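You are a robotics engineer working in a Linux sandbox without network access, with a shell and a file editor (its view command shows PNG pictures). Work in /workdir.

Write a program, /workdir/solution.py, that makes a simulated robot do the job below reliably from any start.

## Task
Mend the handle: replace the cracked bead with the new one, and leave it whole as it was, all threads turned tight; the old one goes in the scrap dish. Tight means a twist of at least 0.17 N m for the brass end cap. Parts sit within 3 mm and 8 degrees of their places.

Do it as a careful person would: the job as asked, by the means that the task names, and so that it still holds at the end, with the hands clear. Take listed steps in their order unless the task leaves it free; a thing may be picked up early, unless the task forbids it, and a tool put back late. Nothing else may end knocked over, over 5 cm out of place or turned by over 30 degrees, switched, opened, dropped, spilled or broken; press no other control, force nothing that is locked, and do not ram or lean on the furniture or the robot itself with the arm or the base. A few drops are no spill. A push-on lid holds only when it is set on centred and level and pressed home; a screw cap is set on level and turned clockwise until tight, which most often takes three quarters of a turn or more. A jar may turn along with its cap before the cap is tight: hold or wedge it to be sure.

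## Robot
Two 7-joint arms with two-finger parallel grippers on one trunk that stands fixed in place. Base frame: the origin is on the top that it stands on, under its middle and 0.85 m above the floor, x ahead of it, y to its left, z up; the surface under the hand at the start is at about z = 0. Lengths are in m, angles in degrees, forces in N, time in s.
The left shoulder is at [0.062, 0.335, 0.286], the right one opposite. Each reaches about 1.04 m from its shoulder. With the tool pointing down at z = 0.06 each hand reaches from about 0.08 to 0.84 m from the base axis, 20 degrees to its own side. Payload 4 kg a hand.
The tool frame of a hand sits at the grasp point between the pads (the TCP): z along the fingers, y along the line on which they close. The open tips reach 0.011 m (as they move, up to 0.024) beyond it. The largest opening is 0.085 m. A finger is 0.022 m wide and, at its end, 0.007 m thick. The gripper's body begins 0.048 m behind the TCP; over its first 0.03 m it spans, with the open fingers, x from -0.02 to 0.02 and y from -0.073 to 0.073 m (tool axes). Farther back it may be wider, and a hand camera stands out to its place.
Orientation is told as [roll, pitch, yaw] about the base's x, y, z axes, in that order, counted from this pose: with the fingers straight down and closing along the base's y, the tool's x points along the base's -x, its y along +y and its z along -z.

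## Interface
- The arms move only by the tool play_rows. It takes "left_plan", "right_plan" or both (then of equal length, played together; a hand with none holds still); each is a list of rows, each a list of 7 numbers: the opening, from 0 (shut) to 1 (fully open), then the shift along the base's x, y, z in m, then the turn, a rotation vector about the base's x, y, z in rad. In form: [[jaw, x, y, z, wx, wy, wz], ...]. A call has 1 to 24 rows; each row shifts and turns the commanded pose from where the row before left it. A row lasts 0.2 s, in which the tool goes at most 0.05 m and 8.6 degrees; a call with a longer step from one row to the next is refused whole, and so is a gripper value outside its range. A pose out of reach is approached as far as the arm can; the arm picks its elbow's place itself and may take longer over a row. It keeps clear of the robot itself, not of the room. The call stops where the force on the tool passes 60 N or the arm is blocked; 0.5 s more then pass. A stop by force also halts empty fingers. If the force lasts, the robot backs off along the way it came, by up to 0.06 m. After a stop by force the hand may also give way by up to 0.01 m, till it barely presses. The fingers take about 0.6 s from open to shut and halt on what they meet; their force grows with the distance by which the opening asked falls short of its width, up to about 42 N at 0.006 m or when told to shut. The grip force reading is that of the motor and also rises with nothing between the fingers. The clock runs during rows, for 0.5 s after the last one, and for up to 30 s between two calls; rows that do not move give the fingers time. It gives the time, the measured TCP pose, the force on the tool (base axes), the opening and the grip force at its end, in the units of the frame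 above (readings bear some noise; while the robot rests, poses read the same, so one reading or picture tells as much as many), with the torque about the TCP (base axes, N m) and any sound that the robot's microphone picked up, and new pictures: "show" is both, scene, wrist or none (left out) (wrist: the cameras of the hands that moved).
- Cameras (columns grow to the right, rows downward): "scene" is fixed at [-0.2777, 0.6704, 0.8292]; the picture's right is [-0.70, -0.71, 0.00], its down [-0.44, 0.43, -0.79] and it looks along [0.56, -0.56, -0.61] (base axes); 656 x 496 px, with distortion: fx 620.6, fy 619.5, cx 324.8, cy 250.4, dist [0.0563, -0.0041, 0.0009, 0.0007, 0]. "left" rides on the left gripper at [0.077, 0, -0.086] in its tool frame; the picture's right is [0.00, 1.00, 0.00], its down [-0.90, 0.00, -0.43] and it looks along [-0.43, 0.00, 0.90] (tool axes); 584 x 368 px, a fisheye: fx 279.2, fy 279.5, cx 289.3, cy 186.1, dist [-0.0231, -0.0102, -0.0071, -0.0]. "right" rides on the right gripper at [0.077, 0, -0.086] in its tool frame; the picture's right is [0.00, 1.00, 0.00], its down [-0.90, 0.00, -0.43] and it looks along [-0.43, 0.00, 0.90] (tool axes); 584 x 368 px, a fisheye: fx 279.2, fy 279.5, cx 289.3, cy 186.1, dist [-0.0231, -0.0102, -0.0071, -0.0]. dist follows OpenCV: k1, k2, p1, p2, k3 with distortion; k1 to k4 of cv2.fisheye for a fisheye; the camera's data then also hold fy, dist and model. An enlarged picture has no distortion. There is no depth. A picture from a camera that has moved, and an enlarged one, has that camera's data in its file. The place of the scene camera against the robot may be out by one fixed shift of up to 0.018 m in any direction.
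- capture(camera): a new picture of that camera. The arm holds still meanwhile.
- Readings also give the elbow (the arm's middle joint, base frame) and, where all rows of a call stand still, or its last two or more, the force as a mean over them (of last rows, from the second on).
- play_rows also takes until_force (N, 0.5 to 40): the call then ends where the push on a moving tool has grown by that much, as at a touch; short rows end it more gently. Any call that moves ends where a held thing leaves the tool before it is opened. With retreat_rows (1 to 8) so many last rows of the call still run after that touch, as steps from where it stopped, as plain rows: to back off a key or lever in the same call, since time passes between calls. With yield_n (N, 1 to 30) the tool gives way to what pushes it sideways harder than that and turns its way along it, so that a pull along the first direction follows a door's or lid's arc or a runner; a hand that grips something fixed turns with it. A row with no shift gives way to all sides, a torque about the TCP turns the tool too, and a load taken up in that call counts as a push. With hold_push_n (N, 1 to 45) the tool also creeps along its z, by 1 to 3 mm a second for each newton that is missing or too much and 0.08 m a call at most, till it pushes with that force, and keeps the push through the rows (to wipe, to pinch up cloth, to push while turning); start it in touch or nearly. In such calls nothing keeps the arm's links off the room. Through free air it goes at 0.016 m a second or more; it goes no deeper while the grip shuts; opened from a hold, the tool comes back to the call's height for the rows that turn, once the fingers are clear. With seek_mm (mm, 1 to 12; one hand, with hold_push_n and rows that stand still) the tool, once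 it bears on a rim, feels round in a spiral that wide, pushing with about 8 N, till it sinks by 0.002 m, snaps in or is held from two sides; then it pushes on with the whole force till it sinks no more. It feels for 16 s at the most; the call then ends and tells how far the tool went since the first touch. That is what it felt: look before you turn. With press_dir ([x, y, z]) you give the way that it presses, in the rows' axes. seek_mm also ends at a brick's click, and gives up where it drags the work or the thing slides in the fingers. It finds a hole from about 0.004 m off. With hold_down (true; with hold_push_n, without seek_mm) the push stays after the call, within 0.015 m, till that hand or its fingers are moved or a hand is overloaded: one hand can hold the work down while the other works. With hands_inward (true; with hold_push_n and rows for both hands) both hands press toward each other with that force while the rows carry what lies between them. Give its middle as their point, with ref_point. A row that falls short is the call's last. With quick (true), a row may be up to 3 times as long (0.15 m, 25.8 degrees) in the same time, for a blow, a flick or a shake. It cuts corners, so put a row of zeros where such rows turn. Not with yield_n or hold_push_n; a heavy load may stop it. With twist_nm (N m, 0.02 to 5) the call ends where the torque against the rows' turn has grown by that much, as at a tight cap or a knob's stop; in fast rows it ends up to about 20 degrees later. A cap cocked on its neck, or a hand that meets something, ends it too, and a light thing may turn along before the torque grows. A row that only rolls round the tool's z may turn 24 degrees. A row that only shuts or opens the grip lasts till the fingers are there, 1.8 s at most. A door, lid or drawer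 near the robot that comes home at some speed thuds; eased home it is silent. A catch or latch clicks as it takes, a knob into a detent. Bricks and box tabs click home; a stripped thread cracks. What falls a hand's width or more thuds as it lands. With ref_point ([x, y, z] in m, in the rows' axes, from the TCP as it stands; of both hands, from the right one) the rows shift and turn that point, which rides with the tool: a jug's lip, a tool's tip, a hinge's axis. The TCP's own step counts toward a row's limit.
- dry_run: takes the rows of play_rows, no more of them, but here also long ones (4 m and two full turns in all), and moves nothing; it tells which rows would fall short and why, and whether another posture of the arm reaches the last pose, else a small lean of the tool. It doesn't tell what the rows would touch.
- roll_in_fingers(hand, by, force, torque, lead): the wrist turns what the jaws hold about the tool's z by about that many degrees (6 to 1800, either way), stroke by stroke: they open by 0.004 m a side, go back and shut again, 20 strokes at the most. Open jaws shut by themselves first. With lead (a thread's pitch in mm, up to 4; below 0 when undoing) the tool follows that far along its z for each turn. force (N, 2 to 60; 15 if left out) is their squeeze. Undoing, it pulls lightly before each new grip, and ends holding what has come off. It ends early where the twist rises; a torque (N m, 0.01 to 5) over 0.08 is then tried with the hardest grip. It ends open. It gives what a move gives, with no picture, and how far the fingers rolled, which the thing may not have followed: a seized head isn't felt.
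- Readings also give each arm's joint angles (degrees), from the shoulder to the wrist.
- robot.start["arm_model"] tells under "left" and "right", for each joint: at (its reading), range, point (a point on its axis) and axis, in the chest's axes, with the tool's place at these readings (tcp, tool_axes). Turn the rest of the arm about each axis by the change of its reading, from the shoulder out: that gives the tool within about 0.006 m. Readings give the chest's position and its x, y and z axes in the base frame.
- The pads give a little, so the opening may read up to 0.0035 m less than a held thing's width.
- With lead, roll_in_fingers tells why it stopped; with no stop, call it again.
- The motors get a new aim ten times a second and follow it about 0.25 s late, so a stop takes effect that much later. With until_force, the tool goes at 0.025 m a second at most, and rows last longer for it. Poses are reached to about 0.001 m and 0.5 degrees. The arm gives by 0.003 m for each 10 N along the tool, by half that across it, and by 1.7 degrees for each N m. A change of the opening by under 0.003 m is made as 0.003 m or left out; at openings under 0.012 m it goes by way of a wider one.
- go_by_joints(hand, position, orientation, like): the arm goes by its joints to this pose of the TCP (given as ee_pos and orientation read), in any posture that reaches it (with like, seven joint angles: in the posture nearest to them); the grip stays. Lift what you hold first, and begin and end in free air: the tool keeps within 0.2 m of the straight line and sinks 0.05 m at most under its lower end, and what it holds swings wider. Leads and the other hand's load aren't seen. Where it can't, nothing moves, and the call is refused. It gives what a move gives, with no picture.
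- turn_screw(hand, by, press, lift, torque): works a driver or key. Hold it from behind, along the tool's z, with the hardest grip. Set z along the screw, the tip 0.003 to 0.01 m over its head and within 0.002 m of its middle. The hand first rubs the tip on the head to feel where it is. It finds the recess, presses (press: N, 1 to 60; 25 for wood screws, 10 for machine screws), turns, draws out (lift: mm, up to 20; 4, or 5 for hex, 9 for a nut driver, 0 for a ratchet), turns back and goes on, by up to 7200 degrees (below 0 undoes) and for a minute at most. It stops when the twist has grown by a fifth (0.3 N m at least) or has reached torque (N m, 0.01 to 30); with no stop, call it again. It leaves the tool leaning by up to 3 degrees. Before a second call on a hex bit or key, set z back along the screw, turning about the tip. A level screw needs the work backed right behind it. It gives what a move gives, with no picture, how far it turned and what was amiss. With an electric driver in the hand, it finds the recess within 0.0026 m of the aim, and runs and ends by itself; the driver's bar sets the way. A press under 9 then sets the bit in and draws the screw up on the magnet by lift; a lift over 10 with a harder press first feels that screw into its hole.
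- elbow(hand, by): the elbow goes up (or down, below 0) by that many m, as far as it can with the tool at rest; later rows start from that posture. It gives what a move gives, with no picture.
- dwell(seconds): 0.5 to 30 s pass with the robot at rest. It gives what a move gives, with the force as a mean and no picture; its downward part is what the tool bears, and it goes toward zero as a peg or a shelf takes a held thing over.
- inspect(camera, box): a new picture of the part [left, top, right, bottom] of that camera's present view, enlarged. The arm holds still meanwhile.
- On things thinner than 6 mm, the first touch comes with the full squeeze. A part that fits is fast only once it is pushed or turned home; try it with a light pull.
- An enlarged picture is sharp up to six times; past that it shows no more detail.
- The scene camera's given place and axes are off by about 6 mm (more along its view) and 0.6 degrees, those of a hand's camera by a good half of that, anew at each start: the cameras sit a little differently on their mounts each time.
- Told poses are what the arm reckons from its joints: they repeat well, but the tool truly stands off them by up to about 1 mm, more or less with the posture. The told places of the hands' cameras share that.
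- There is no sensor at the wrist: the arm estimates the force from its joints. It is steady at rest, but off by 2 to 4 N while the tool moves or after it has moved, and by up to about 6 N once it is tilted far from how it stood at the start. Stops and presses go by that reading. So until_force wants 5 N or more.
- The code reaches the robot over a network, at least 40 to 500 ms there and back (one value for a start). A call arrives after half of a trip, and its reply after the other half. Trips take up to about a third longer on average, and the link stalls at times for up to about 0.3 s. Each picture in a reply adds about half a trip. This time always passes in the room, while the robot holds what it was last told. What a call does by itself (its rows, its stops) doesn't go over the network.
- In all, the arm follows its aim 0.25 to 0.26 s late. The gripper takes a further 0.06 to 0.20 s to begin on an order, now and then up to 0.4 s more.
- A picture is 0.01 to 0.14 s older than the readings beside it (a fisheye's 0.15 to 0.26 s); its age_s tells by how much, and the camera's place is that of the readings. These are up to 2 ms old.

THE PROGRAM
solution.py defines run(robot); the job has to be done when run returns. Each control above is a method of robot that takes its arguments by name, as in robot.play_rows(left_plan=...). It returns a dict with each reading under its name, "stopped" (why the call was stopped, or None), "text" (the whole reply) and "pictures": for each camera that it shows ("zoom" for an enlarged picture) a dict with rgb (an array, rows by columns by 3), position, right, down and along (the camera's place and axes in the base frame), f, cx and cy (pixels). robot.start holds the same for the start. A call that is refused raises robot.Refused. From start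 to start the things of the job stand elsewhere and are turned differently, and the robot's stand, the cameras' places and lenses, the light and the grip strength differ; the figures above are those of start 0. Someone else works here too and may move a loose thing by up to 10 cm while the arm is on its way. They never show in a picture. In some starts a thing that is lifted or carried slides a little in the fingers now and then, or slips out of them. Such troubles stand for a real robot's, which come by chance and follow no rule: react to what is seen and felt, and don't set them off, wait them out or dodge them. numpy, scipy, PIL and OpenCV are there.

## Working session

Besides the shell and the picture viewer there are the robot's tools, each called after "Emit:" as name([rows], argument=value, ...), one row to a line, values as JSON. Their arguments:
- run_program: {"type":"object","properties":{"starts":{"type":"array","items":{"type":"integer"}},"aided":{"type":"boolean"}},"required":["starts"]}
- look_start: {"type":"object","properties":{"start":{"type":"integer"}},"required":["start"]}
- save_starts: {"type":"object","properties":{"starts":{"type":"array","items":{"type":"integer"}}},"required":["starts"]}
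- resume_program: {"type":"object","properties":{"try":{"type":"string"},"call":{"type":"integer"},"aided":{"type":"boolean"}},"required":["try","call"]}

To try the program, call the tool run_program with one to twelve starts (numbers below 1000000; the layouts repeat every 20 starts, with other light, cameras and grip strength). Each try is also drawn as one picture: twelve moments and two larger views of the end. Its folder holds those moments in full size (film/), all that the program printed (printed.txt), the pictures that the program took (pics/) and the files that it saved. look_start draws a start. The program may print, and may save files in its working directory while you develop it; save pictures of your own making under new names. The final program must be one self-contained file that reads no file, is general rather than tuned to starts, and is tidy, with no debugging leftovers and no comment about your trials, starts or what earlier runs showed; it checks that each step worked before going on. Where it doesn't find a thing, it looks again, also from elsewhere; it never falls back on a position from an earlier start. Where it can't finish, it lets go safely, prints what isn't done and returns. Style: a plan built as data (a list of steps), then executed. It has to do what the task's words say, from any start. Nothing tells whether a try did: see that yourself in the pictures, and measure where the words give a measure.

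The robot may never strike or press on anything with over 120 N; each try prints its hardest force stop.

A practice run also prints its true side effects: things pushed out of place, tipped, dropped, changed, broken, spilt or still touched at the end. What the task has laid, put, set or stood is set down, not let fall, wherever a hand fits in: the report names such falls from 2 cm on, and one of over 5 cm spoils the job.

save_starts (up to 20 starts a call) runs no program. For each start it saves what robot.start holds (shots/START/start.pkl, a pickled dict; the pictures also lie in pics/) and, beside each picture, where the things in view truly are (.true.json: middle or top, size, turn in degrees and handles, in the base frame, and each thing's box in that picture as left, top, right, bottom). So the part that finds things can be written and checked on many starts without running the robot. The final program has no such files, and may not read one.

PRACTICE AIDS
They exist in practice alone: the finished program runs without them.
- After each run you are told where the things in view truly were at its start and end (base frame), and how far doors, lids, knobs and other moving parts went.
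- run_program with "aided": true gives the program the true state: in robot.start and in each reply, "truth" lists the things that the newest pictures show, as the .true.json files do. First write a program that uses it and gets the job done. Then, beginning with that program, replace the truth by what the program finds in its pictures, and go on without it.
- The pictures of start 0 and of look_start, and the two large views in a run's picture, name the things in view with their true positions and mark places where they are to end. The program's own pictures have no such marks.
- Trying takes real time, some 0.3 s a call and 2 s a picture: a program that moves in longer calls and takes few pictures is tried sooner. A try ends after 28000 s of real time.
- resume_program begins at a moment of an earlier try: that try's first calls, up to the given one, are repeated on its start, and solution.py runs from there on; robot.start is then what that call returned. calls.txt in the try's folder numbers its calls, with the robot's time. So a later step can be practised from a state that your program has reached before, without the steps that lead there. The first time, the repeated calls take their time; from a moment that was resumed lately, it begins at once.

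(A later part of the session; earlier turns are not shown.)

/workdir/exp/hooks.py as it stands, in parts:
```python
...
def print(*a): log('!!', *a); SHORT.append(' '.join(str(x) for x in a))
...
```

```bash
cd /workdir && cut -c1-250 runs/012_start7/log.txt | sed -n 141,340p | grep -v find_blobs
```

```text
     find_rectangle [236.  -93.7  21. ] ax[0. 0.] s0.60 yaw90
118 play_rows  t298/811 [284.3 -54.6  90.9] (h-140 l60) F [ 1.4 -1.7  1. ] op26.3 el0.34 q [101  21  50  89] 
119 inspect {'camera': 'left', 'box': [235, 195, 354, 314]}
     fit_part cracked bead [276.5 -61.1  79.5] ax[0.5 0.7] s0.84  true [277. -61.  79.] tilt 0 yaw -70.0
     check_grip [-4.9  0.1 14.5] ax[59.3  0.1] s0.84
120 play_rows  t301/817 [231.6 -99.3  41.8] (h-140 l59) F [ 1.9 -1.   1.6] op26.6 el0.31 q [104  25  38  86] 
121 play_rows {'until_force': 6} t303/821 [232.2 -99.5  36.3] (h-140 l59) F [ 1.2 -1.5  1.7] op26.3 el0.31 q [104  26  38  86] stopped in row 6 (left hand): the force on the tool changed by as much as was asked; the commanded pose now lies on the row
122 play_rows  t304/824 [232.1 -99.4  36.3] (h-140 l59) F [ 1.  -1.5  1. ] op35.9 el0.31 q [104  26  38  86] 
123 play_rows  t306/827 [285.1 -55.4  92.1] (h-140 l59) F [ 2.8 -2.4  0.5] op35.9 el0.34 q [101  22  51  87] 
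== move new bead rod
== fetch new bead
126 play_rows  t312/833 [169.5 182.8  93.4] (h-170 l55) F [ 1.7 -1.1  2.4] op35.9 el0.33 q [122  34  74  93] 
127 inspect {'camera': 'left', 'box': [243, 142, 343, 242]}
     fit_part new bead [ 98.6 171.7  21.1] ax[ 0.4 -0.1] s0.89  true [ 99. 172.  20.] tilt 0 yaw -71.0
130 play_rows  t314/835 [171.6 184.8  93.6] (h-170 l55) F [ 1.2 -1.   1.4] op35.9 el0.33 q [122  34  74  94] 
131 play_rows  t316/837 [107.6 172.6  47.2] (h-170 l55) F [ 2.  -1.9  1.4] op35.9 el0.29 q [131  45  61  86] 
132 play_rows {'until_force': 8} t318/838 [107.2 173.1  32.2] (h-170 l55) F [ 2.7 -2.   2.7] op35.9 el0.28 q [131  47  60  87] 
133 play_rows  t319/840 [107.2 173.1  32.3] (h-170 l55) F [ 2.9 -2.   2.9] op26.3 el0.28 q [131  47  60  87] 
134 play_rows  t321/844 [171.  185.   93.7] (h-170 l55) F [ 2.  -1.7 -0.4] op26.3 el0.33 q [122  35  74  93] 
== thread
137 play_rows  t325/850 [194.2  48.  262.3] (h-170 l55) F [ 3.1 -1.7  0.3] op26.3 el0.45 q [102  13  81  87] 
138 inspect {'camera': 'left', 'box': [235, 220, 356, 341]}
     fit_part new bead [186.1  46.4 249.9] ax[0.1 0.1] s0.86  true [187.  47. 250.] tilt 0 yaw -69.0
     check_grip [-5.4 -0.2 13.9] ax[54.9 -0.1] s0.86
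     fit_tip [206.5  50.1 229.1] ax[ 0. -0.] s0.92 near [206.5  50.8 229. ]
139 play_rows  t327/854 [215.3  52.8 261.5] (h-170 l55) F [ 0.8 -1.4  1.3] op26.3 el0.44 q [99 13 84 88] 
140 play_rows  t329/855 [214.3  52.3 257.3] (h-170 l55) F [ 1.5 -0.4  1.8] op26.3 el0.44 q [99 14 83 88] 
141 play_rows {'until_force': 6} t330/857 [214.6  52.5 252.7] (h-170 l55) F [1.  0.2 2. ] op26.3 el0.44 q [99 14 83 88] 
142 play_rows {'until_force': 6} t332/859 [214.6  52.3 244.2] (h-170 l55) F [ 1.3 -0.7  3.2] op26.3 el0.43 q [100  15  83  89] 
143 play_rows {'until_force': 6} t334/864 [214.6  52.2 231.1] (h-170 l55) F [ 0.7 -0.2  2.5] op26.3 el0.43 q [100  16  81  90] 
144 play_rows {'until_force': 6} t338/874 [214.5  51.8 141.4] (h-170 l54) F [ 1.9 -1.6  1.2] op26.3 el0.37 q [104  25  75  93] 
145 play_rows {'until_force': 6} t340/880 [214.9  52.2 136.4] (h-170 l55) F [ 0.8 -1.5  1.5] op26.3 el0.37 q [104  25  75  93] stopped in row 6 (left hand): the force on the tool changed by as much as was asked; the commanded pose now lies on the row
146 play_rows  t341/882 [214.8  52.2 136.3] (h-170 l55) F [ 0.6 -1.3  0.6] op42.2 el0.37 q [104  25  75  93] 
147 play_rows  t344/884 [214.6  52.9 300.2] (h-170 l55) F [2.5 0.2 1.2] op42.2 el0.46 q [96 10 87 86] 
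== move green bead rod
== fetch green bead
150 play_rows  t348/888 [238.9 173.   94.2] (h-150 l55) F [ 2.3 -2.9  1.7] op42.2 el0.34 q [117  32  70  92] 
151 inspect {'camera': 'left', 'box': [243, 143, 343, 243]}
     fit_part green bead [173.4 135.4  19.9] ax[ 1.4 -0.4] s0.86  true [174. 136.  20.] tilt 0 yaw -70.0
154 play_rows  t349/891 [238.8 172.8  93.3] (h-150 l55) F [ 2.2 -3.3  1.8] op42.2 el0.33 q [117  32  70  92] 
155 play_rows  t352/893 [181.  139.9  47.9] (h-150 l55) F [ 1.7 -0.8  2.7] op42.2 el0.31 q [126  41  55  86] 
156 play_rows {'until_force': 8} t353/895 [180.9 139.7  32.7] (h-150 l55) F [ 0.8 -1.7  2.6] op42.2 el0.30 q [126  43  54  87] 
157 play_rows  t355/899 [181.9 139.4  32.7] (h-150 l55) F [ 1.5 -1.8  2.8] op26.3 el0.30 q [125  42  55  87] 
158 play_rows  t357/904 [238.5 172.4  93.5] (h-150 l55) F [ 1.9 -1.7 -0.3] op26.3 el0.33 q [117  32  70  91] 
== thread
161 play_rows  t361/910 [196.2  44.9 262.6] (h-150 l55) F [ 2.3 -1.5  1.6] op26.3 el0.48 q [114   9  63  80] 
162 inspect {'camera': 'left', 'box': [234, 220, 355, 341]}
     fit_part green bead [188.9  40.6 249.8] ax[0.8 0.2] s0.86  true [189.  40. 250.] tilt 0 yaw -70.0
     check_grip [-5.7 -0.1 14.3] ax[54.4 -0.3] s0.86
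     fit_tip [206.7  50.4 229.1] ax[-0. -0.] s0.92 near [206.5  50.8 229. ]
163 play_rows  t363/913 [213.4  55.1 262. ] (h-150 l54) F [ 2.2 -2.2  2.2] op26.3 el0.48 q [111  10  66  81] 
164 play_rows  t364/915 [213.4  54.8 257.8] (h-150 l55) F [ 1.  -0.7  2.8] op26.3 el0.47 q [112  11  65  82] 
165 play_rows {'until_force': 6} t366/917 [213.7  55.2 252.7] (h-150 l54) F [ 2.8 -0.2  3.4] op26.3 el0.47 q [112  11  66  82] 
166 play_rows {'until_force': 6} t367/920 [213.6  55.2 245.4] (h-150 l55) F [ 2.1 -1.1  2.4] op26.3 el0.46 q [113  12  64  82] 
167 play_rows {'until_force': 6} t370/922 [213.9  55.1 231.8] (h-150 l54) F [ 2.5 -1.8  2.5] op26.3 el0.46 q [114  14  63  83] 
168 play_rows {'until_force': 6} t373/930 [213.9  54.8 163.3] (h-150 l55) F [ 1.6 -1.1  2.6] op26.3 el0.42 q [116  20  58  86] 
169 play_rows {'until_force': 6} t375/936 [213.7  54.4 157.7] (h-150 l55) F [ 2.3 -0.8  3.2] op26.3 el0.41 q [116  21  57  86] stopped in row 6 (left hand): the force on the tool changed by as much as was asked; the commanded pose now lies on the row
170 play_rows  t376/938 [214.1  55.5 157.3] (h-150 l55) F [ 2.3 -0.9  2.3] op42.2 el0.41 q [116  21  57  86] 
171 play_rows  t379/941 [213.5  55.5 300.2] (h-150 l54) F [ 1.  -2.1 -0.1] op42.2 el0.49 q [109   7  70  80] 
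== move teal bead rod
== fetch teal bead
174 play_rows  t383/944 [304.2 166.3  98.8] (h180 l50) F [ 2.4 -0.6  1.8] op42.2 el0.32 q [ 95  38  98 105] 
175 inspect {'camera': 'left', 'box': [243, 139, 343, 239]}
     fit_part teal bead [234.2 166.1  21.3] ax[ 0.2 -0.1] s0.92  true [235. 167.  20.] tilt 0 yaw 62.0
178 play_rows  t384/947 [304.2 166.1 100.5] (h-180 l50) F [ 2.6 -0.4  1.8] op42.2 el0.32 q [ 95  37  98 105] 
179 play_rows  t387/949 [241.8 166.   48.8] (h180 l50) F [ 3.3 -0.9  1.9] op42.2 el0.29 q [107  43  87  99] 
180 play_rows {'until_force': 8} t388/951 [241.6 166.   33. ] (h180 l50) F [2.8 0.3 1.3] op42.2 el0.28 q [107  45  86 100] 
181 play_rows  t389/953 [242.  165.9  33.2] (h180 l50) F [2.7 0.7 1.2] op26.6 el0.28 q [107  44  86 100] 
182 play_rows  t392/957 [303.4 166.   99.7] (h180 l50) F [-0.1  0.  -0.5] op26.6 el0.33 q [ 95  38  98 104] 
== thread
185 play_rows  t396/961 [192.5  51.1 263.6] (h-180 l50) F [ 2.3 -0.4  1. ] op26.6 el0.46 q [98 16 88 89] 
186 inspect {'camera': 'left', 'box': [234, 219, 354, 339]}
     fit_part teal bead [184.8  50.9 250. ] ax[ 0.6 -0. ] s0.88  true [186.  51. 250.] tilt 0 yaw 63.0
     check_grip [-5.5 -0.2 14.6] ax[49.3 -0.2] s0.88
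     fit_tip [206.3  50.3 229.1] ax[ 0. -0.] s0.98 near [206.5  50.8 229. ]
187 play_rows  t397/964 [214.3  51.2 263.2] (h180 l49) F [ 1.2 -1.7  1.2] op26.6 el0.46 q [95 17 91 91] 
188 play_rows  t399/966 [213.9  51.3 257.3] (h-180 l49) F [ 2.3 -0.6  2.1] op26.6 el0.45 q [95 18 90 91] 
189 play_rows {'until_force': 6} t400/967 [214.3  50.5 254.8] (h-180 l49) F [ 1.6 -0.4  1.5] op26.6 el0.45 q [95 18 90 91] 
190 play_rows {'until_force': 6} t402/969 [213.8  50.6 245.7] (h180 l50) F [ 1.2 -0.4  2.2] op26.6 el0.45 q [96 19 90 91] 
191 play_rows {'until_force': 6} t404/975 [214.4  51.  232.5] (h180 l50) F [ 1.9 -1.3  2.3] op26.6 el0.44 q [96 19 88 92] 
192 play_rows {'until_force': 6} t407/984 [213.9  51.  185.4] (h-180 l49) F [-0.1 -3.1  3.9] op26.3 el0.41 q [100  24  84  93] 
193 play_rows {'until_force': 6} t409/992 [214.1  50.8 178.8] (h-180 l49) F [ 2.3 -1.1  2.7] op26.3 el0.41 q [99 24 84 93] stopped in row 6 (left hand): the force on the tool changed by as much as was asked; the commanded pose now lies on the row's l
194 play_rows  t410/995 [214.1  50.8 178.7] (h-180 l49) F [ 2.3 -0.7  1.8] op42.2 el0.41 q [99 24 84 93] 
195 play_rows  t412/997 [214.4  51.2 299.3] (h-180 l49) F [ 1.5 -0.8 -0.4] op42.2 el0.48 q [91 14 94 89] 
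== move blue bead rod
== fetch blue bead
198 play_rows  t416/1000 [245.3 200.6  93.1] (h160 l55) F [ 1.3 -1.8  0.8] op42.2 el0.29 q [102  40 105 107] 
199 inspect {'camera': 'left', 'box': [242, 142, 342, 242]}
     fit_part blue bead [175.2 225.4  21.1] ax[ 0.1 -0.3] s0.91  true [176. 226.  20.] tilt 0 yaw 20.0
202 play_rows  t418/1003 [244.7 199.8  93.1] (h160 l55) F [ 1.8 -1.8  1.1] op42.2 el0.29 q [102  39 105 106] 
203 play_rows  t420/1004 [183.  222.3  48.6] (h160 l55) F [ 2.4 -1.6  0.3] op42.2 el0.26 q [115  45  96 101] 
204 play_rows {'until_force': 8} t422/1005 [183.4 222.2  31.9] (h160 l55) F [ 0.7 -0.6  2.1] op42.2 el0.24 q [114  47  96 102] 
205 play_rows  t423/1008 [183.5 222.4  31.9] (h160 l55) F [1.4 0.  1.8] op26.6 el0.24 q [114  47  96 102] 
206 play_rows  t426/1012 [244.4 199.9  92.8] (h160 l55) F [ 1.2 -1.1 -0.4] op26.6 el0.29 q [102  39 105 106] 
== thread
209 play_rows  t430/1016 [195.2  50.4 262.2] (h180 l55) F [ 2.8 -0.3  1.7] op26.6 el0.44 q [96 14 89 90] 
210 inspect {'camera': 'left', 'box': [234, 219, 356, 340]}
     fit_part blue bead [185.9  50.5 249.6] ax[ 0.4 -0.3] s0.86  true [187.  51. 250.] tilt 0 yaw 39.0
     check_grip [-5.   0.1 14.8] ax[54.9 -0.4] s0.86
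     fit_tip [206.3  50.5 229.1] ax[ 0. -0.] s0.98 near [206.5  50.8 229. ]
211 play_rows  t431/1019 [215.8  51.5 261.4] (h180 l55) F [-0.1 -0.7  1. ] op26.6 el0.44 q [93 15 92 92] 
212 play_rows  t433/1020 [215.3  50.6 258.1] (h180 l55) F [ 2.1 -1.3  1.6] op26.6 el0.43 q [93 15 92 92] 
213 play_rows {'until_force': 6} t434/1021 [215.6  50.8 252.7] (h180 l55) F [ 1.5 -0.5  3.1] op26.6 el0.43 q [94 16 91 93] 
214 play_rows {'until_force': 6} t436/1023 [215.7  50.7 244.6] (h180 l55) F [ 2.  -1.3  2.4] op26.6 el0.43 q [94 16 91 93] 
215 play_rows {'until_force': 6} t438/1025 [215.5  50.7 232.4] (h180 l55) F [ 2.6 -0.7  1.5] op26.6 el0.42 q [95 18 90 93] 
216 play_rows {'until_force': 6} t440/1028 [216.4  50.7 204.5] (h180 l55) F [ 1.4 -0.7  1.3] op26.6 el0.40 q [96 20 88 94] 
217 play_rows {'until_force': 6} t442/1033 [215.7  50.9 199.1] (h-180 l55) F [ 2.3 -3.1  1.3] op26.6 el0.40 q [96 21 87 94] stopped in row 6 (left hand): the force on the tool changed by as much as was asked; the commanded pose now lies on the row's 
218 play_rows  t443/1036 [215.7  50.9 199.1] (h-180 l55) F [ 2.5 -3.   0.7] op42.2 el0.40 q [96 21 87 94] 
219 play_rows  t445/1038 [216.1  50.9 299.9] (h-180 l55) F [ 1.5 -1.3  0. ] op42.2 el0.46 q [90 12 95 90] 
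== move purple bead rod
== fetch purple bead
220 dry left hand would fall short: row 3, 4, 5, 6, 7, 8, 9, 10 (row 3: joint 1 at its end (1 is at the shoulder); short by 0.124 m and 76.0 degrees; another posture of the arm reaches the last pose)
222 dry left hand would fall short: row 3, 4, 5, 6 (row 3: joint 1 at its end (1 is at the shoulder); short by 0.124 m and 76.0 degrees; another posture of the arm reaches the last pose)
224 play_rows  t451/1043 [270.8 108.3 299.5] (h-12 l16) F [ 0.2 -0.2 -1.9] op42.2 el0.71 q [109  15  72 -41] 
225 play_rows  t456/1048 [307.8 146.7  85.4] (h100 l60) F [ 1.3 -0.3 -1.2] op42.2 el0.39 q [  88  -16   90 -121] 
226 play_rows  t457/1049 [307.8 146.3  85.9] (h100 l60) F [ 0.7  0.4 -1.1] op42.2 el0.39 q [  88  -17   90 -121] 
227 inspect {'camera': 'left', 'box': [244, 143, 344, 243]}
     fit_part purple bead [294.8 226.4  18.8] ax[ 0.2 -0.8] s0.88  true [297. 225.  20.] tilt 0 yaw -40.0
230 play_rows  t459/1051 [309.  148.   86.8] (h100 l60) F [ 1.2 -0.4 -2.6] op42.2 el0.39 q [  88  -16   90 -121] 
231 play_rows  t461/1054 [295.8 216.3  46.5] (h100 l60) F [ 1.6  0.8 -1.2] op42.2 el0.37 q [ 101  -20   77 -118] 
232 play_rows {'until_force': 8} t463/1055 [296.8 217.   32. ] (h100 l60) F [ 0.5  0.7 -0.7] op42.2 el0.36 q [ 101  -21   76 -119] 
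233 play_rows  t464/1058 [296.7 216.9  32.1] (h100 l60) F [ 0.5  0.6 -0.5] op26.6 el0.36 q [ 101  -21   76 -119] 
234 play_rows  t466/1062 [308.5 147.2  87.2] (h100 l60) F [ 1.4  2.2 -2.6] op26.6 el0.39 q [  88  -17   90 -121] 
== thread
237 play_rows  t471/1070 [214.7  61.3 261.9] (h50 l60) F [ 0.2  2.5 -3.6] op26.6 el0.61 q [  98   22   90 -135] 
238 inspect {'camera': 'left', 'box': [234, 224, 356, 346]}
     fit_part purple bead [219.1  68.9 248.2] ax[-0.6 -0.5] s0.90  true [221.  68. 250.] tilt 0 yaw -90.0
     check_grip [-7.5 -1.6 14.3] ax[59.2  0.2] s0.90
     fit_tip [206.1  51.7 229.3] ax[-0. -0.] s0.98 near [206.5  50.8 229. ]
239 play_rows  t473/1073 [202.5  42.9 262.8] (h50 l59) F [ 2.1  1.1 -4.2] op26.6 el0.61 q [  94   21   93 -135] 
240 play_rows  t475/1075 [202.4  42.9 258.5] (h50 l60) F [ 1.4  1.5 -3.1] op26.6 el0.61 q [  94   21   93 -136] 
241 play_rows {'until_force': 6} t476/1077 [202.5  43.2 254.5] (h50 l59) F [ 1.8  1.8 -2.1] op26.6 el0.61 q [  95   21   92 -137] 
242 play_rows {'until_force': 6} t478/1081 [202.1  43.3 246.2] (h50 l59) F [ 1.9  0.4 -1.6] op26.6 el0.60 q [  95   22   91 -139] 
243 play_rows {'until_force': 6} t479/1085 [202.1  43.3 243. ] (h50 l59) F [ 1.4  0.2 -0.7] op26.6 el0.60 q [  95   21   91 -139] stopped in row 4 (left hand): the force on the tool changed by as much as was asked; the commanded pose now lies on the 
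244 play_rows  t481/1087 [202.3  43.6 269. ] (h50 l59) F [ 1.6  1.8 -4.9] op26.6 el0.61 q [  94   23   94 -137] 
!! move purple bead rod : the purple bead does not go down the rod
== move purple bead rod
== thread
247 play_rows  t482/1089 [216.   59.5 263.4] (h50 l59) F [ 1.9  0.3 -3.1] op26.6 el0.62 q [  97   24   91 -137] 
248 inspect {'camera': 'left', 'box': [231, 225, 352, 346]}
     fit_part purple bead [220.5  67.3 249.8] ax[ 0.2 -0.2] s0.90  true [222.  66. 251.] tilt 1 yaw -90.0
     check_grip [-7.1 -1.6 14.6] ax[59.1  0.1] s0.90
     fit_tip [206.3  51.7 229.3] ax[-0.  0.] s0.98 near [206.5  50.8 229. ]
249 play_rows  t484/1091 [201.9  43.6 263.4] (h50 l59) F [ 1.8  2.7 -2.6] op26.6 el0.61 q [  94   22   94 -137] 
250 play_rows  t486/1093 [202.3  43.2 257.3] (h50 l59) F [ 0.4  2.1 -2.4] op26.6 el0.61 q [  94   22   93 -138] 
251 play_rows {'until_force': 6} t487/1095 [202.1  42.8 254.7] (h50 l59) F [ 0.8  1.6 -3.5] op26.6 el0.61 q [  94   22   92 -138] 
252 play_rows {'until_force': 6} t488/1101 [201.8  43.1 245.3] (h50 l59) F [ 2.   1.1 -0.9] op26.6 el0.60 q [  95   22   91 -139] 
253 play_rows {'until_force': 6} t490/1107 [201.8  43.  243.1] (h50 l59) F [ 1.5  1.3 -0.7] op26.6 el0.60 q [  95   21   91 -139] stopped in row 5 (left hand): the force on the tool changed by as much as was asked; the commanded pose now lies on the 
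254 play_rows  t492/1110 [202.2  42.9 268.5] (h50 l59) F [ 1.8  1.6 -5.1] op26.6 el0.61 q [  93   23   94 -137] 
!! move purple bead rod : the purple bead does not go down the rod
== move purple bead rod
== thread
257 play_rows  t493/1112 [215.8  59.8 263.1] (h50 l59) F [ 1.   0.  -3.8] op26.6 el0.62 q [  97   23   91 -137] 
258 inspect {'camera': 'left', 'box': [231, 224, 352, 345]}
     fit_part purple bead [220.2  67.3 249.3] ax[0.5 0.3] s0.90  true [222.  66. 251.] tilt 1 yaw -90.0
     check_grip [-7.3 -1.4 14.5] ax[59.2  0.2] s0.90
     fit_tip [206.4  51.6 229.3] ax[-0. -0.] s0.98 near [206.5  50.8 229. ]
259 play_rows  t495/1116 [202.3  43.2 262.7] (h50 l59) F [ 2.   0.6 -3.9] op26.6 el0.61 q [  94   23   93 -137] 
260 play_rows  t496/1118 [202.3  43.1 259.2] (h50 l59) F [ 0.7  1.9 -2.5] op26.6 el0.61 q [  94   22   93 -138] 
261 play_rows {'until_force': 6} t498/1120 [201.8  43.3 253.6] (h50 l59) F [ 0.9  1.8 -2.6] op26.6 el0.61 q [  94   22   92 -138] 
262 play_rows {'until_force': 6} t499/1122 [201.6  43.7 245.3] (h50 l59) F [ 1.2  0.8 -1.9] op26.6 el0.60 q [  95   21   92 -138] 
263 play_rows {'until_force': 6} t501/1131 [202.2  43.3 233.7] (h50 l59) F [-0.5  3.3 -3.2] op26.6 el0.60 q [  95   22   90 -140] 
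264 play_rows {'until_force': 6} t503/1138 [201.9  43.2 226.8] (h50 l59) F [ 1.4  3.3 -2. ] op26.6 el0.60 q [  96   22   89 -141] 
265 play_rows {'until_force': 6} t504/1150 [202.   43.2 219.8] (h50 l59) F [ 1.4  1.7 -1.4] op26.6 el0.60 q [  96   22   89 -142] stopped in row 7 (left hand): the force on the tool changed by as much as was asked; the commanded pose now lies on the 
266 play_rows  t506/1153 [202.1  43.2 219.7] (h50 l59) F [ 1.6  1.  -2.3] op42.2 el0.60 q [  96   22   89 -142] 
267 play_rows  t507/1155 [202.   43.7 300.4] (h50 l59) F [ 0.7  1.4 -3.8] op42.2 el0.63 q [  92   25   99 -137] 
== move end cap rod
== fetch end cap
270 play_rows  t512/1160 [144.5 -74.6 128.9] (h50 l0) F [ 0.2  0.6 -1. ] op42.2 el0.66 q [ 108  -12   46 -116] 
271 inspect {'camera': 'left', 'box': [243, 116, 342, 214]}
     fit_part end cap [144.4 -72.7  12.5] ax[-0.1 -0.7] s0.82 yaw139 true [147. -74.  26.] tilt 0 yaw -41.0
274 play_rows  t513/1162 [145.  -72.2 130.1] (h50 l0) F [ 0.6  0.1 -2.4] op42.2 el0.66 q [ 108  -12   45 -115] 
275 play_rows  t516/1164 [144.9 -71.7  49. ] (h50 l0) F [ 1.9  1.  -2.5] op42.2 el0.63 q [ 113  -16   32 -111] 
276 play_rows {'until_force': 8} t517/1166 [144.2 -72.4  35.1] (h50 l0) F [ 1.3  0.5 -1.1] op42.2 el0.61 q [ 113  -17   31 -111] 
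277 play_rows  t519/1172 [144.1 -72.6  35.3] (h50 l0) F [ 0.9  0.6 -0.9] op24.8 el0.61 q [ 113  -17   31 -111] 
278 play_rows  t521/1176 [144.8 -73.1 130.7] (h50 l0) F [ 2.1 -0.1 -3.4] op24.8 el0.66 q [ 108  -12   46 -116] 
== screw_on
281 play_rows  t525/1182 [205.9  50.2 285. ] (h50 l0) F [ 1.7  0.1 -0.6] op24.8 el0.71 q [ 108   -1   69 -110] 
282 inspect {'camera': 'left', 'box': [237, 160, 352, 274]}
     fit_part end cap [204.3  51.2 263.3] ax[ 0.5 -0.8] s0.81 yaw138 true [207.  50. 276.] tilt 1 yaw -42.0
     check_grip [-0.4 -1.8 21.7] ax[0.  0.6] s0.81
     fit_tip [205.8  51.6 229. ] ax[0. 0.] s0.89 near [206.5  50.8 229. ]
283 play_rows  t526/1186 [208.2  49.9 263.9] (h49 l1) F [ 1.3  0.5 -1.2] op24.8 el0.71 q [ 111   -1   64 -109] 
284 play_rows  t528/1188 [208.4  50.1 257.1] (h49 l1) F [ 0.5  1.  -2.1] op24.8 el0.71 q [ 112   -1   62 -110] 
285 play_rows {'until_force': 6} t530/1197 [206.8  50.3 246.8] (h50 l1) F [ 0.7  0.4 -1.7] op24.8 el0.71 q [ 113   -1   61 -109] stopped in row 7 (left hand): the force on the tool changed by as much as was asked; the commanded pose now lies on the r
286 roll_in_fingers {'by': 1800, 'force': 25, 'lead': 0.8, 'torque': 0.22} t595/1459 [207.8  49.9 244.5] (h140 l1) F [ 2.1  0.2 -2.6] op37.7 el0.70 q [112   5  60 152] fingers rolled: 990.0 | strokes: 6
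287 roll_in_fingers {'by': 1800, 'force': 25, 'lead': 0.8, 'torque': 0.22} t649/1653 [207.   50.3 244.8] (h-140 l1) F [ 0.6 -0.3 -3.2] op37.7 el0.69 q [112  14  62  62] fingers rolled: 453.0 | strokes: 5 | stopped: the twist at the wrist rose to the 
288 roll_in_fingers {'by': 30, 'force': 60, 'lead': 0.8, 'torque': 0.3} t661/1700 [207.4  50.6 244.8] (h-146 l1) F [ 0.6  0.4 -1.6] op37.7 el0.69 q [112  15  62  67] fingers rolled: 1.0 | strokes: 2 | stopped: the twist at the wrist rose to the torqu
289 play_rows  t662/1701 [207.4  50.6 244.8] (h-146 l1) F [ 0.6  0.4 -1.6] op42.5 el0.69 q [112  15  62  67] 
290 play_rows  t664/1702 [207.4  50.6 300.3] (h-146 l1) F [ 1.2  0.  -2.7] op42.5 el0.70 q [104   9  71  74] 
293 play_rows  t667/1705 [294.2 123.1 320. ] (h-140 l45) F [ 1.2 -2.8  0.3] op42.5 el0.62 q [ 98  -7  80 103] 
294 capture {'camera': 'left'}
```

```bash
cd /workdir && for s in 2 4; do echo "--- $s"; grep -n -E "fit_fingers|fit_tip|check_grip|^!!|^== (move|screw)|roll_in" runs/012_start$s/log.txt | sed -n '1p;/new bead/,$p' | cut -c1-260; done; cut -c1-260 runs/012_start18/log.txt | head -40
```

```text
--- 2
11:     fit_fingers off [-4.  -1.8  2. ] s0.92
151:== move new bead rod
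172:     check_grip [-4.3 -2.2 14.6] ax[59.8  0. ] s0.88
173:     fit_tip [206.9   2.4 229.3] ax[-0. -0.] s0.94 near [206.6   2.3 229. ]
183:== move green bead rod
198:     check_grip [-4.9 -1.9 10.9] ax[55.8 -0.3] s0.86
199:     fit_tip [206.9   2.4 229.3] ax[-0.  0.] s0.94 near [206.6   2.3 229. ]
209:== move teal bead rod
224:     check_grip [-4.3 -1.8 14.7] ax[55.1  0.1] s0.90
225:     fit_tip [206.9   2.3 229.3] ax[-0.  0.] s0.92 near [206.6   2.3 229. ]
235:== move blue bead rod
260:     check_grip [-4.5 -1.8 15.4] ax[60.2  0. ] s0.92
261:     fit_tip [206.7   2.2 229.1] ax[-0. -0.] s0.91 near [206.6   2.3 229. ]
271:== move purple bead rod
289:     check_grip [-5.1 -0.3 15. ] ax[59.9 -0. ] s0.88
290:     fit_tip [208.1   0.5 228.7] ax[0. 0.] s0.96 near [206.6   2.3 229. ]
296:!! move purple bead rod : the purple bead does not go down the rod
297:== move purple bead rod
302:     check_grip [-5.   0.3 15.7] ax[60.  0.] s0.89
303:     fit_tip [207.6   0.7 228.7] ax[ 0. -0.] s0.95 near [206.6   2.3 229. ]
309:!! move purple bead rod : the purple bead does not go down the rod
310:== move purple bead rod
315:     check_grip [-5.2 -0.  15.5] ax[60.  0.] s0.89
316:     fit_tip [207.8   0.5 228.7] ax[0. 0.] s0.95 near [206.6   2.3 229. ]
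322:!! move purple bead rod : the purple bead does not go down the rod
323:== move purple bead rod
328:     check_grip [-5.2  0.  15.4] ax[59.9  0. ] s0.89
329:     fit_tip [208.    0.7 228.5] ax[ 0. -0.] s0.95 near [206.6   2.3 229. ]
335:!! move purple bead rod : the purple bead does not go down the rod
336:!! not done: move purple bead rod
--- 4
11:     fit_fingers off [ 0.6 -0.7  0.1] s0.94
143:== move new bead rod
158:     check_grip [-3.1  0.3 14.9] ax[50.2  0.1] s0.86
159:     fit_tip [207.8  -0.  229.4] ax[ 0. -0.] s0.92 near [208.7   1.  229. ]
166:!! move new bead rod : the new bead does not go down the rod
167:== move new bead rod
172:     check_grip [-3.2  0.2 15.2] ax[50.2  0.3] s0.84
173:     fit_tip [207.8   0.  229.4] ax[0. 0.] s0.93 near [208.7   1.  229. ]
180:!! move new bead rod : the new bead does not go down the rod
181:== move new bead rod
186:     check_grip [-3.3  0.4 15.3] ax[50.2  0.3] s0.84
187:     fit_tip [207.9   0.1 229.4] ax[ 0. -0.] s0.93 near [208.7   1.  229. ]
197:== move green bead rod
212:     check_grip [-4.4 -0.  14.2] ax[55.   0.2] s0.81
213:     fit_tip [208.5   0.1 229.3] ax[0. 0.] s0.87 near [208.7   1.  229. ]
223:== move teal bead rod
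238:     check_grip [-5.2  0.2 14.4] ax[59.8  0.6] s0.88
239:     fit_tip [208.2   0.2 229.5] ax[ 0. -0.] s0.92 near [208.7   1.  229. ]
246:!! move teal bead rod : the teal bead does not go down the rod
247:== move teal bead rod
252:     check_grip [-5.   0.2 14.1] ax[59.8  0.6] s0.87
253:     fit_tip [208.3   0.2 229.5] ax[ 0. -0.] s0.92 near [208.7   1.  229. ]
263:== move blue bead rod
278:     check_grip [-4.8  0.  14.4] ax[59.8  0.5] s0.85
279:     fit_tip [208.    0.  229.5] ax[0. 0.] s0.89 near [208.7   1.  229. ]
286:!! move blue bead rod : the blue bead does not go down the rod
287:== move blue bead rod
292:     check_grip [-4.9  0.2 14.4] ax[59.8  0.5] s0.85
293:     fit_tip [208.2   0.3 229.5] ax[0. 0.] s0.89 near [208.7   1.  229. ]
303:== move purple bead rod
318:     check_grip [-5.1  0.1 14.1] ax[59.7  0.7] s0.85
319:     fit_tip [208.1   0.2 229.5] ax[0. 0.] s0.93 near [208.7   1.  229. ]
329:== move end cap rod
340:== screw_on
344:     check_grip [-0.4  0.2 21. ] ax[0.4 1.1] s0.76
345:     fit_tip [208.    0.2 228.8] ax[-0. -0.] s0.82 near [208.7   1.  229. ]
349:294 roll_in_fingers {'by': 1800, 'force': 25, 'lead': 0.8, 'torque': 0.22} t643/1472 [207.8   0.4 246.2] (h70 l1) F [0.6 0.  0.6] op37.3 el0.59 q [103  44  83 175] fingers rolled: 820.0 | strokes: 6
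350:295 roll_in_fingers {'by': 1800, 'force': 25, 'lead': 0.8, 'torque': 0.22} t710/1713 [207.8  -0.2 244.3] (h-154 l1) F [ 0.  -0.2  0.3] op36.3 el0.68 q [103  17  66  68] fingers rolled: 630.0 | strokes: 6 | stopped: the twist at the wrist rose to the torque
351:296 roll_in_fingers {'by': 30, 'force': 60, 'lead': 0.8, 'torque': 0.3} t722/1760 [207.9   0.  244.2] (h-159 l1) F [ 1.  -0.9 -0.3] op37.5 el0.68 q [104  18  66  72] fingers rolled: 1.0 | strokes: 2 | stopped: the twist at the wrist rose to the torque aske
     find_handle [662. 234.   0.] ax[0. 0.] s0.50
     find_handle [521. 153.   0.] ax[0. 0.] s0.11
     find_handle [650. 237.   0.] ax[0. 0.] s0.43
     find_blobs [513.3 209. ] 0.61
     find_blobs [513.3 209. ] 0.59
     find_blobs [513.3 197.8] 0.64
1 play_rows  t2/3 [374.6  31.  497.7] (h179 l1) F [-1.1 -1.1  0.4] op85.2 el0.66 q [ 33  -3 117 132] right hand out of reach, approached as far as the arm can: row 3 (row 3: joint 6 at its end (1 is at the shoulder); short by 0.009 m and 1.0 degrees)
!! choose_hand : the hand did not get where it was sent (None)
     find_handle [662. 234.   0.] ax[0. 0.] s0.50
     find_handle [521. 153.   0.] ax[0. 0.] s0.11
     find_handle [650. 237.   0.] ax[0. 0.] s0.43
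     find_blobs [513.3 209. ] 0.61
     find_blobs [513.3 209. ] 0.59
     find_blobs [513.3 197.8] 0.64
2 play_rows  t4/5 [374.5  30.4 501.3] (h178 l2) F [-0.1 -0.8  2.7] op85.2 el0.66 q [ 33  -4 117 132] right hand out of reach, approached as far as the arm can: row 1 (row 1: joint 6 at its end (1 is at the shoulder); short by 0.004 m and 1.0 degrees)
!! choose_hand : the hand did not get where it was sent (None)
     find_handle [662. 234.   0.] ax[0. 0.] s0.50
     find_handle [521. 153.   0.] ax[0. 0.] s0.11
     find_handle [650. 237.   0.] ax[0. 0.] s0.43
     find_blobs [513.3 209. ] 0.61
     find_blobs [513.3 209. ] 0.59
     find_blobs [513.3 197.8] 0.64
3 play_rows  t8/9 [ 323.2 -333.8  505.8] (h129 l2) F [-2.2 -0.7  1.3] op85.2 el0.70 q [ 75   2 109 127] 
4 play_rows  t10/11 [372.2 395.7 408. ] (h180 l0) F [ 0.2  0.1 -0.1] op42.5 el0.71 q [  87    0   92 -167] 
5 play_rows  t11/12 [372.2 395.7 408. ] (h180 l0) F [0.1 0.  0. ] op42.5 el0.71 q [  87    0   92 -167] 
6 inspect {'camera': 'left', 'box': [187, 162, 391, 366]}
     fit_fingers off [0.9 1.  1.7] s0.92
== survey
9 play_rows  t18/18 [589.9 149.1 319.5] (h50 l45) F [-2.2  1.3 -0.5] op42.5 el0.64 q [  76   55   83 -109] 
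10 capture {'camera': 'left'}
     find_handle [650. 243.   0.] ax[0. 0.] s0.32
     find_rectangle [648. 247.   9.] ax[0. 0.] s0.09 yaw0
     find_blobs [530.  190.5] 0.18
     find_rectangle [518.  202.5  21. ] ax[0. 0.] s0.03 yaw38
!! survey : the scrap dish is not in sight
== survey
13 play_rows  t21/23 [578.6 157.1 320.3] (h50 l45) F [-1.2  2.1 -0.4] op42.5 el0.64 q [  79   54   83 -110] 
14 capture {'camera': 'left'}
     find_handle [650. 243.   0.] ax[0. 0.] s0.33
     find_rectangle [648. 247.   9.] ax[0. 0.] s0.09 yaw0
```

```bash
cd /workdir && cat dev.py tools.py mk.sh && python3 - <<'E'
import pickle,numpy as np
np.set_printoptions(precision=2,suppress=True)
for s in (4,5,18):
    d=pickle.load(open(f'runs/010_start{s}/data.pkl','rb'))
    for k,v in d.items():
        p=v['pic']; R=np.array(v['R'])
        print(s,k,(np.array(p['position'])-v['pos'])@R*1e3)
E
```

```text
from tools import *
for f in sorted(glob.glob('/workdir/src/*.py')): exec(open(f).read())
np.set_printoptions(precision=2,suppress=True,linewidth=170)
def overlay(cam,shape,f,half=None,k=2,gamma=.7,size=600):
    im=cv2.resize(np.uint8(255*(cam.rgb/255.)**gamma),None,fx=k,fy=k,interpolation=cv2.INTER_CUBIC)
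    for u in cam.project(shape(cam,f)[0]): cv2.circle(im,tuple(np.int32((u*k+.5*(k-1))*16)),20,(255,0,0),-1,cv2.LINE_AA,4)
    if half:
        c=cam.project(f.at)*k; r=half*cam.scale(f.at)*k
        im=cv2.resize(cv2.getRectSubPix(im,(int(2*r),int(2*r)),tuple(map(float,c))),(size,size),interpolation=cv2.INTER_AREA)
    return im
def dataset():
    D={s:pickle.load(open(f'runs/010_start{s}/data.pkl','rb')) for s in (4,5,6,11,18,19)}
    for s in D:
        d=D[s]['fingers']; f=fit_fingers(Camera(d['pic']),Pose(d['pos'],d['R']),d['opening']); off=d['R'].T@(d['pos']-f.at)
        for d in D[s].values(): d['cam']=Camera(d['pic'],d['R']@off); d['off']=off; d['fs']=f.score
    return D
def truth0(s):
    T={}
    for c in('scene','left','right'):
        for t in json.load(open(f'shots/{s}/pics/000_{c}.true.json'))['things']:
            if 'centre' in t: T.setdefault(t['name'],t)
            if 'top' in t and 'dish' in t['name']: T.setdefault('dishtop',t)
    return T
def fits(run):
    out=pickle.load(open(f'runs/{run}/fits.pkl','rb'))
    for d in out:
        c=Camera.__new__(Camera); c.__dict__=d['cam']; c.rgb=cv2.imdecode(c.rgb,1); c.size=np.array(c.rgb.shape[1::-1]); d['cam']=c
        for k in('fit','guess'): d[k]=d[k] and Pose(**d[k])
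    return out
import pickle, numpy as np, cv2, json, glob, os
def sheet(ims,cols,name,sc=1):
    ims=[cv2.imread(i)[...,::-1] if isinstance(i,str) else i for i in ims]
    if sc!=1: ims=[cv2.resize(i,None,fx=sc,fy=sc,interpolation=cv2.INTER_AREA if sc<1 else cv2.INTER_CUBIC) for i in ims]
    H=max(i.shape[0] for i in ims);W=max(i.shape[1] for i in ims)
    rows=(len(ims)+cols-1)//cols
    o=np.zeros((rows*H,cols*W,3),np.uint8)
    for j,i in enumerate(ims): o[j//cols*H:j//cols*H+i.shape[0], j%cols*W:j%cols*W+i.shape[1]]=i
    cv2.imwrite(name,o[...,::-1])
def start(s): return pickle.load(open(f'/workdir/shots/{s}/start.pkl','rb'))
def loadpic(png):
    p=json.load(open(png[:-4]+'.json'))
    p={k:(np.array(v) if isinstance(v,list) else v) for k,v in p.items()}
    p['rgb']=np.ascontiguousarray(cv2.imread(png)[...,::-1]); return p
if __name__=='__main__':
    import sys
    sheet(sys.argv[4:],int(sys.argv[2]),sys.argv[1],float(sys.argv[3]))
#!/bin/sh
# dev build (with hooks); "mk.sh clean" builds the final file
cd /workdir
if [ "$1" = clean ]; then cat src/*.py > solution.py; else cat src/*.py exp/hooks.py $1 > solution.py; fi
python3 -m py_compile solution.py && wc -l solution.py
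4 fingersR [ 77.3   -0.55 -86.  ]
4 fingers [ 76.75   0.78 -86.14]
4 over [ 76.24   0.74 -86.59]
4 newfar [ 76.31   0.8  -86.56]
4 dish [ 76.31   0.8  -86.56]
4 cap_high [ 76.6    0.97 -86.  ]
4 cap_low [ 76.45   0.93 -85.97]
4 cap_held [ 76.45   0.93 -85.97]
4 new_pre [ 76.35   0.89 -86.36]
4 new_held [ 76.33   1.03 -86.15]
5 fingersR [ 76.2   0.1 -86.1]
5 fingers [ 77.6  -1.3 -85.8]
5 over [ 77.69  -0.21 -85.63]
5 newfar [ 77.69  -0.21 -85.63]
5 dish [ 77.76  -0.15 -85.6 ]
5 cap_high [ 77.45  -0.81 -86.03]
5 cap_low [ 77.25  -1.01 -85.83]
5 cap_held [ 77.25  -0.91 -85.83]
5 new_pre [ 77.23  -0.93 -85.45]
5 new_held [ 77.02  -0.83 -85.27]
18 fingersR [ 77.6    0.03 -85.83]
18 fingers [ 76.1   0.3 -86. ]
18 over [ 76.2   0.4 -85.8]
18 newfar [ 76.2   0.5 -85.8]
18 dish [ 76.2   0.5 -85.9]
18 cap_high [ 76.1   0.5 -85.8]
18 cap_low [ 76.4   0.4 -85.8]
18 cap_held [ 76.2    0.12 -85.9 ]
```

```bash
cd /workdir && sed -n 283,310p runs/012_start2/log.txt | cut -c1-200; grep -n "" runs/012_start2/calls.txt | sed -n '228,250p' | cut -c1-160; sed -n 156,166p runs/012_start4/log.txt | cut -c1-160
```

```text
248 play_rows  t546/1112 [124.7  99.8  32.3] (h-150 l60) F [-0.8 -1.8 -3.7] op26.5 el0.34 q [131  30  35 100] 
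249 play_rows  t549/1117 [185.  134.7  87.6] (h-150 l60) F [-1.6 -1.1 -4. ] op26.9 el0.38 q [124  22  53 103] 
== thread
252 play_rows  t553/1125 [195.7  -3.8 261.7] (h-150 l60) F [-1.7  0.8 -2.4] op26.9 el0.50 q [109   0  60  92] 
253 inspect {'camera': 'left', 'box': [228, 216, 354, 342]}
     fit_part purple bead [186.8  -9.3 249.7] ax[ 0.1 -0.3] s0.88  true [186. -10. 249.] tilt 0 yaw 71.0
     check_grip [-5.1 -0.3 15. ] ax[59.9 -0. ] s0.88
     fit_tip [208.1   0.5 228.7] ax[0. 0.] s0.96 near [206.6   2.3 229. ]
254 play_rows  t556/1129 [215.8   8.8 261.9] (h-150 l60) F [-2.2  0.5 -2.6] op26.9 el0.49 q [107   0  63  93] 
255 play_rows  t557/1132 [215.8   6.9 257. ] (h-150 l60) F [-1.8  0.5 -2.6] op26.5 el0.49 q [108   0  63  93] 
256 play_rows {'until_force': 6} t559/1136 [215.8   8.3 252.1] (h-150 l60) F [-2.  -0.8 -1. ] op26.5 el0.49 q [108   1  62  93] 
257 play_rows {'until_force': 6} t560/1143 [215.8   8.3 252.1] (h-150 l60) F [-1.7 -0.5 -1.6] op26.5 el0.49 q [108   1  62  93] stopped in row 3 (left hand): the force on the tool changed by as much a
258 play_rows  t562/1147 [215.2   8.2 269.2] (h-150 l60) F [-1.3 -0.6 -3. ] op26.5 el0.50 q [107   0  64  92] 
!! move purple bead rod : the purple bead does not go down the rod
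== move purple bead rod
== thread
261 play_rows  t564/1150 [195.6  -1.9 261.3] (h-160 l60) F [-0.9 -0.9 -3.3] op26.5 el0.48 q [102   2  70  93] 
262 inspect {'camera': 'left', 'box': [228, 214, 354, 341]}
     fit_part purple bead [185.2  -5.4 249. ] ax[-0.3 -0.2] s0.89  true [185.  -6. 248.] tilt 0 yaw 61.0
     check_grip [-5.   0.3 15.7] ax[60.  0.] s0.89
     fit_tip [207.6   0.7 228.7] ax[ 0. -0.] s0.95 near [206.6   2.3 229. ]
263 play_rows  t566/1155 [217.6   6.1 261.9] (h-160 l60) F [-2.4 -1.6 -2.5] op26.5 el0.48 q [99  3 73 95] 
264 play_rows  t568/1158 [216.5   6.  256.7] (h-160 l60) F [-1.5 -1.5 -3. ] op26.5 el0.48 q [100   3  73  95] 
265 play_rows {'until_force': 6} t569/1160 [217.5   5.3 252.6] (h-160 l60) F [-1.8 -0.7 -3.8] op26.9 el0.47 q [100   3  72  95] 
266 play_rows {'until_force': 6} t571/1166 [217.5   5.2 251.3] (h-160 l60) F [-0.6 -0.2 -5.6] op26.5 el0.47 q [100   4  72  95] stopped in row 4 (left hand): the force on the tool changed by as much a
267 play_rows  t572/1170 [217.1   5.5 269.3] (h-160 l60) F [-2.1 -0.4 -5.3] op26.5 el0.48 q [99  2 74 94] 
!! move purple bead rod : the purple bead does not go down the rod
== move purple bead rod
228:228 512.9 s play_rows
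229:229 514.3 s play_rows
230:230 516.3 s play_rows
231:231 518.6 s play_rows
232:232 520.8 s play_rows
233:233 522.8 s play_rows
234:234 524.1 s play_rows
235:235 526.5 s play_rows
236:236 526.8 s dry_run
237:237 527.1 s dry_run
238:238 527.4 s dry_run
239:239 527.6 s dry_run
240:240 533.3 s play_rows
241:241 537.7 s play_rows
242:242 538.0 s inspect
243:243 538.5 s dry_run
244:244 538.8 s dry_run
245:245 540.1 s play_rows
246:246 542.7 s play_rows
247:247 544.4 s play_rows
248:248 546.2 s play_rows
249:249 548.6 s play_rows
250:250 548.9 s dry_run
130 inspect {'camera': 'left', 'box': [229, 217, 350, 338]}
     fit_part new bead [185.7   1.3 251.2] ax[-0.1  0.1] s0.86  true [185.   1. 250.] tilt 0 yaw 114.0
     check_grip [-3.1  0.3 14.9] ax[50.2  0.1] s0.86
     fit_tip [207.8  -0.  229.4] ax[ 0. -0.] s0.92 near [208.7   1.  229. ]
131 play_rows  t340/821 [218.8   1.3 261.3] (h-180 l50) F [ 2.3  0.9 -0.6] op26.9 el0.58 q [ 84  -9  90 122] 
132 play_rows  t342/823 [218.1   0.1 257. ] (h-180 l50) F [1.7 0.1 1. ] op26.9 el0.58 q [ 84  -9  89 122] 
133 play_rows {'until_force': 6} t344/825 [218.2   0.2 252. ] (h-180 l50) F [3.6 0.4 1.8] op26.9 el0.58 q [ 85  -9  89 122] 
134 play_rows {'until_force': 6} t346/830 [218.2   0.7 244.6] (h-180 l51) F [1.8 0.8 1.5] op26.9 el0.58 q [ 85  -8  88 122] 
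135 play_rows {'until_force': 6} t347/834 [218.4   0.6 243.7] (h-180 l50) F [1.7 1.1 2.2] op26.9 el0.58 q [ 85  -8  88 122] stopped in row 3 (left hand): the fo
136 play_rows  t349/838 [217.7   1.3 268.7] (h-180 l50) F [ 1.4  1.6 -1. ] op26.9 el0.58 q [ 84  -9  91 121] 
!! move new bead rod : the new bead does not go down the rod
```

```bash
cd /workdir && cat > solution.py <<'E'
import numpy as np
def run(robot):
    r=robot.start
    jaw=0
    def show(tag,r):
        print(tag,'t%.1f'%r['t'],np.round(np.array(r['left_ee_pos'])*1e3,1),np.round(r['left_orientation'],1),r['left_force'],r['left_opening'],r['stopped'],[ (t['centre'],t['tilt']) for t in r.get('truth',[]) if t['name']=='purple bead' and 'centre' in t])
    show('s',r)
    home=np.array(r['left_ee_pos'])
    def go(p,n=3,**k):
        nonlocal r
        d=(p-np.array(r['left_ee_pos']))/n
        r=robot.play_rows(left_plan=[[jaw,*d,0,0,0]]*n+[[jaw,0,0,0,0,0,0]],**k)
    def seek(mm,push):
        nonlocal r
        r=robot.play_rows(left_plan=[[jaw,0,0,0,0,0,0]]*3,hold_push_n=push,seek_mm=mm,press_dir=[0,0,-1],show='wrist'); show('seek',r)
    def spiral(rad,push,turns=3):
        nonlocal r
        a=np.linspace(0,2*np.pi*turns,23); k=np.minimum(np.linspace(0,1.6,23),1)*rad; k[-1]=0
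        p=np.c_[k*np.cos(a),k*np.sin(a)]
        r=robot.play_rows(left_plan=[[jaw,*d,0,0,0,0] for d in np.diff(p,axis=0)],hold_push_n=push,press_dir=[0,0,-1],show='wrist'); show('spiral',r)
    seek(4,8)
    if r['left_ee_pos'][2]>.235: seek(2,8)
    for off in ([0,0,0],[-.001,0,0],[.002,-.002,0]):
        go(np.array([*r['left_ee_pos'][:2],.262]),6); go(home+off+[0,0,.005]); go(home+off+[0,0,-.02],12,until_force=6); show('touch',r)
        spiral(.0015,5)
        if r['left_ee_pos'][2]>.235: spiral(.0015,5)
    for off in ([-.001,0,0],[.002,-.002,0]):
        go(np.array([*r['left_ee_pos'][:2],.262]),6); go(home+off+[0,0,.005]); go(home+off+[0,0,-.02],12,until_force=6); show('touch',r)
        seek(3,6)
        if r['left_ee_pos'][2]>.235: seek(2,6)
E
```

```text
(no output)
```

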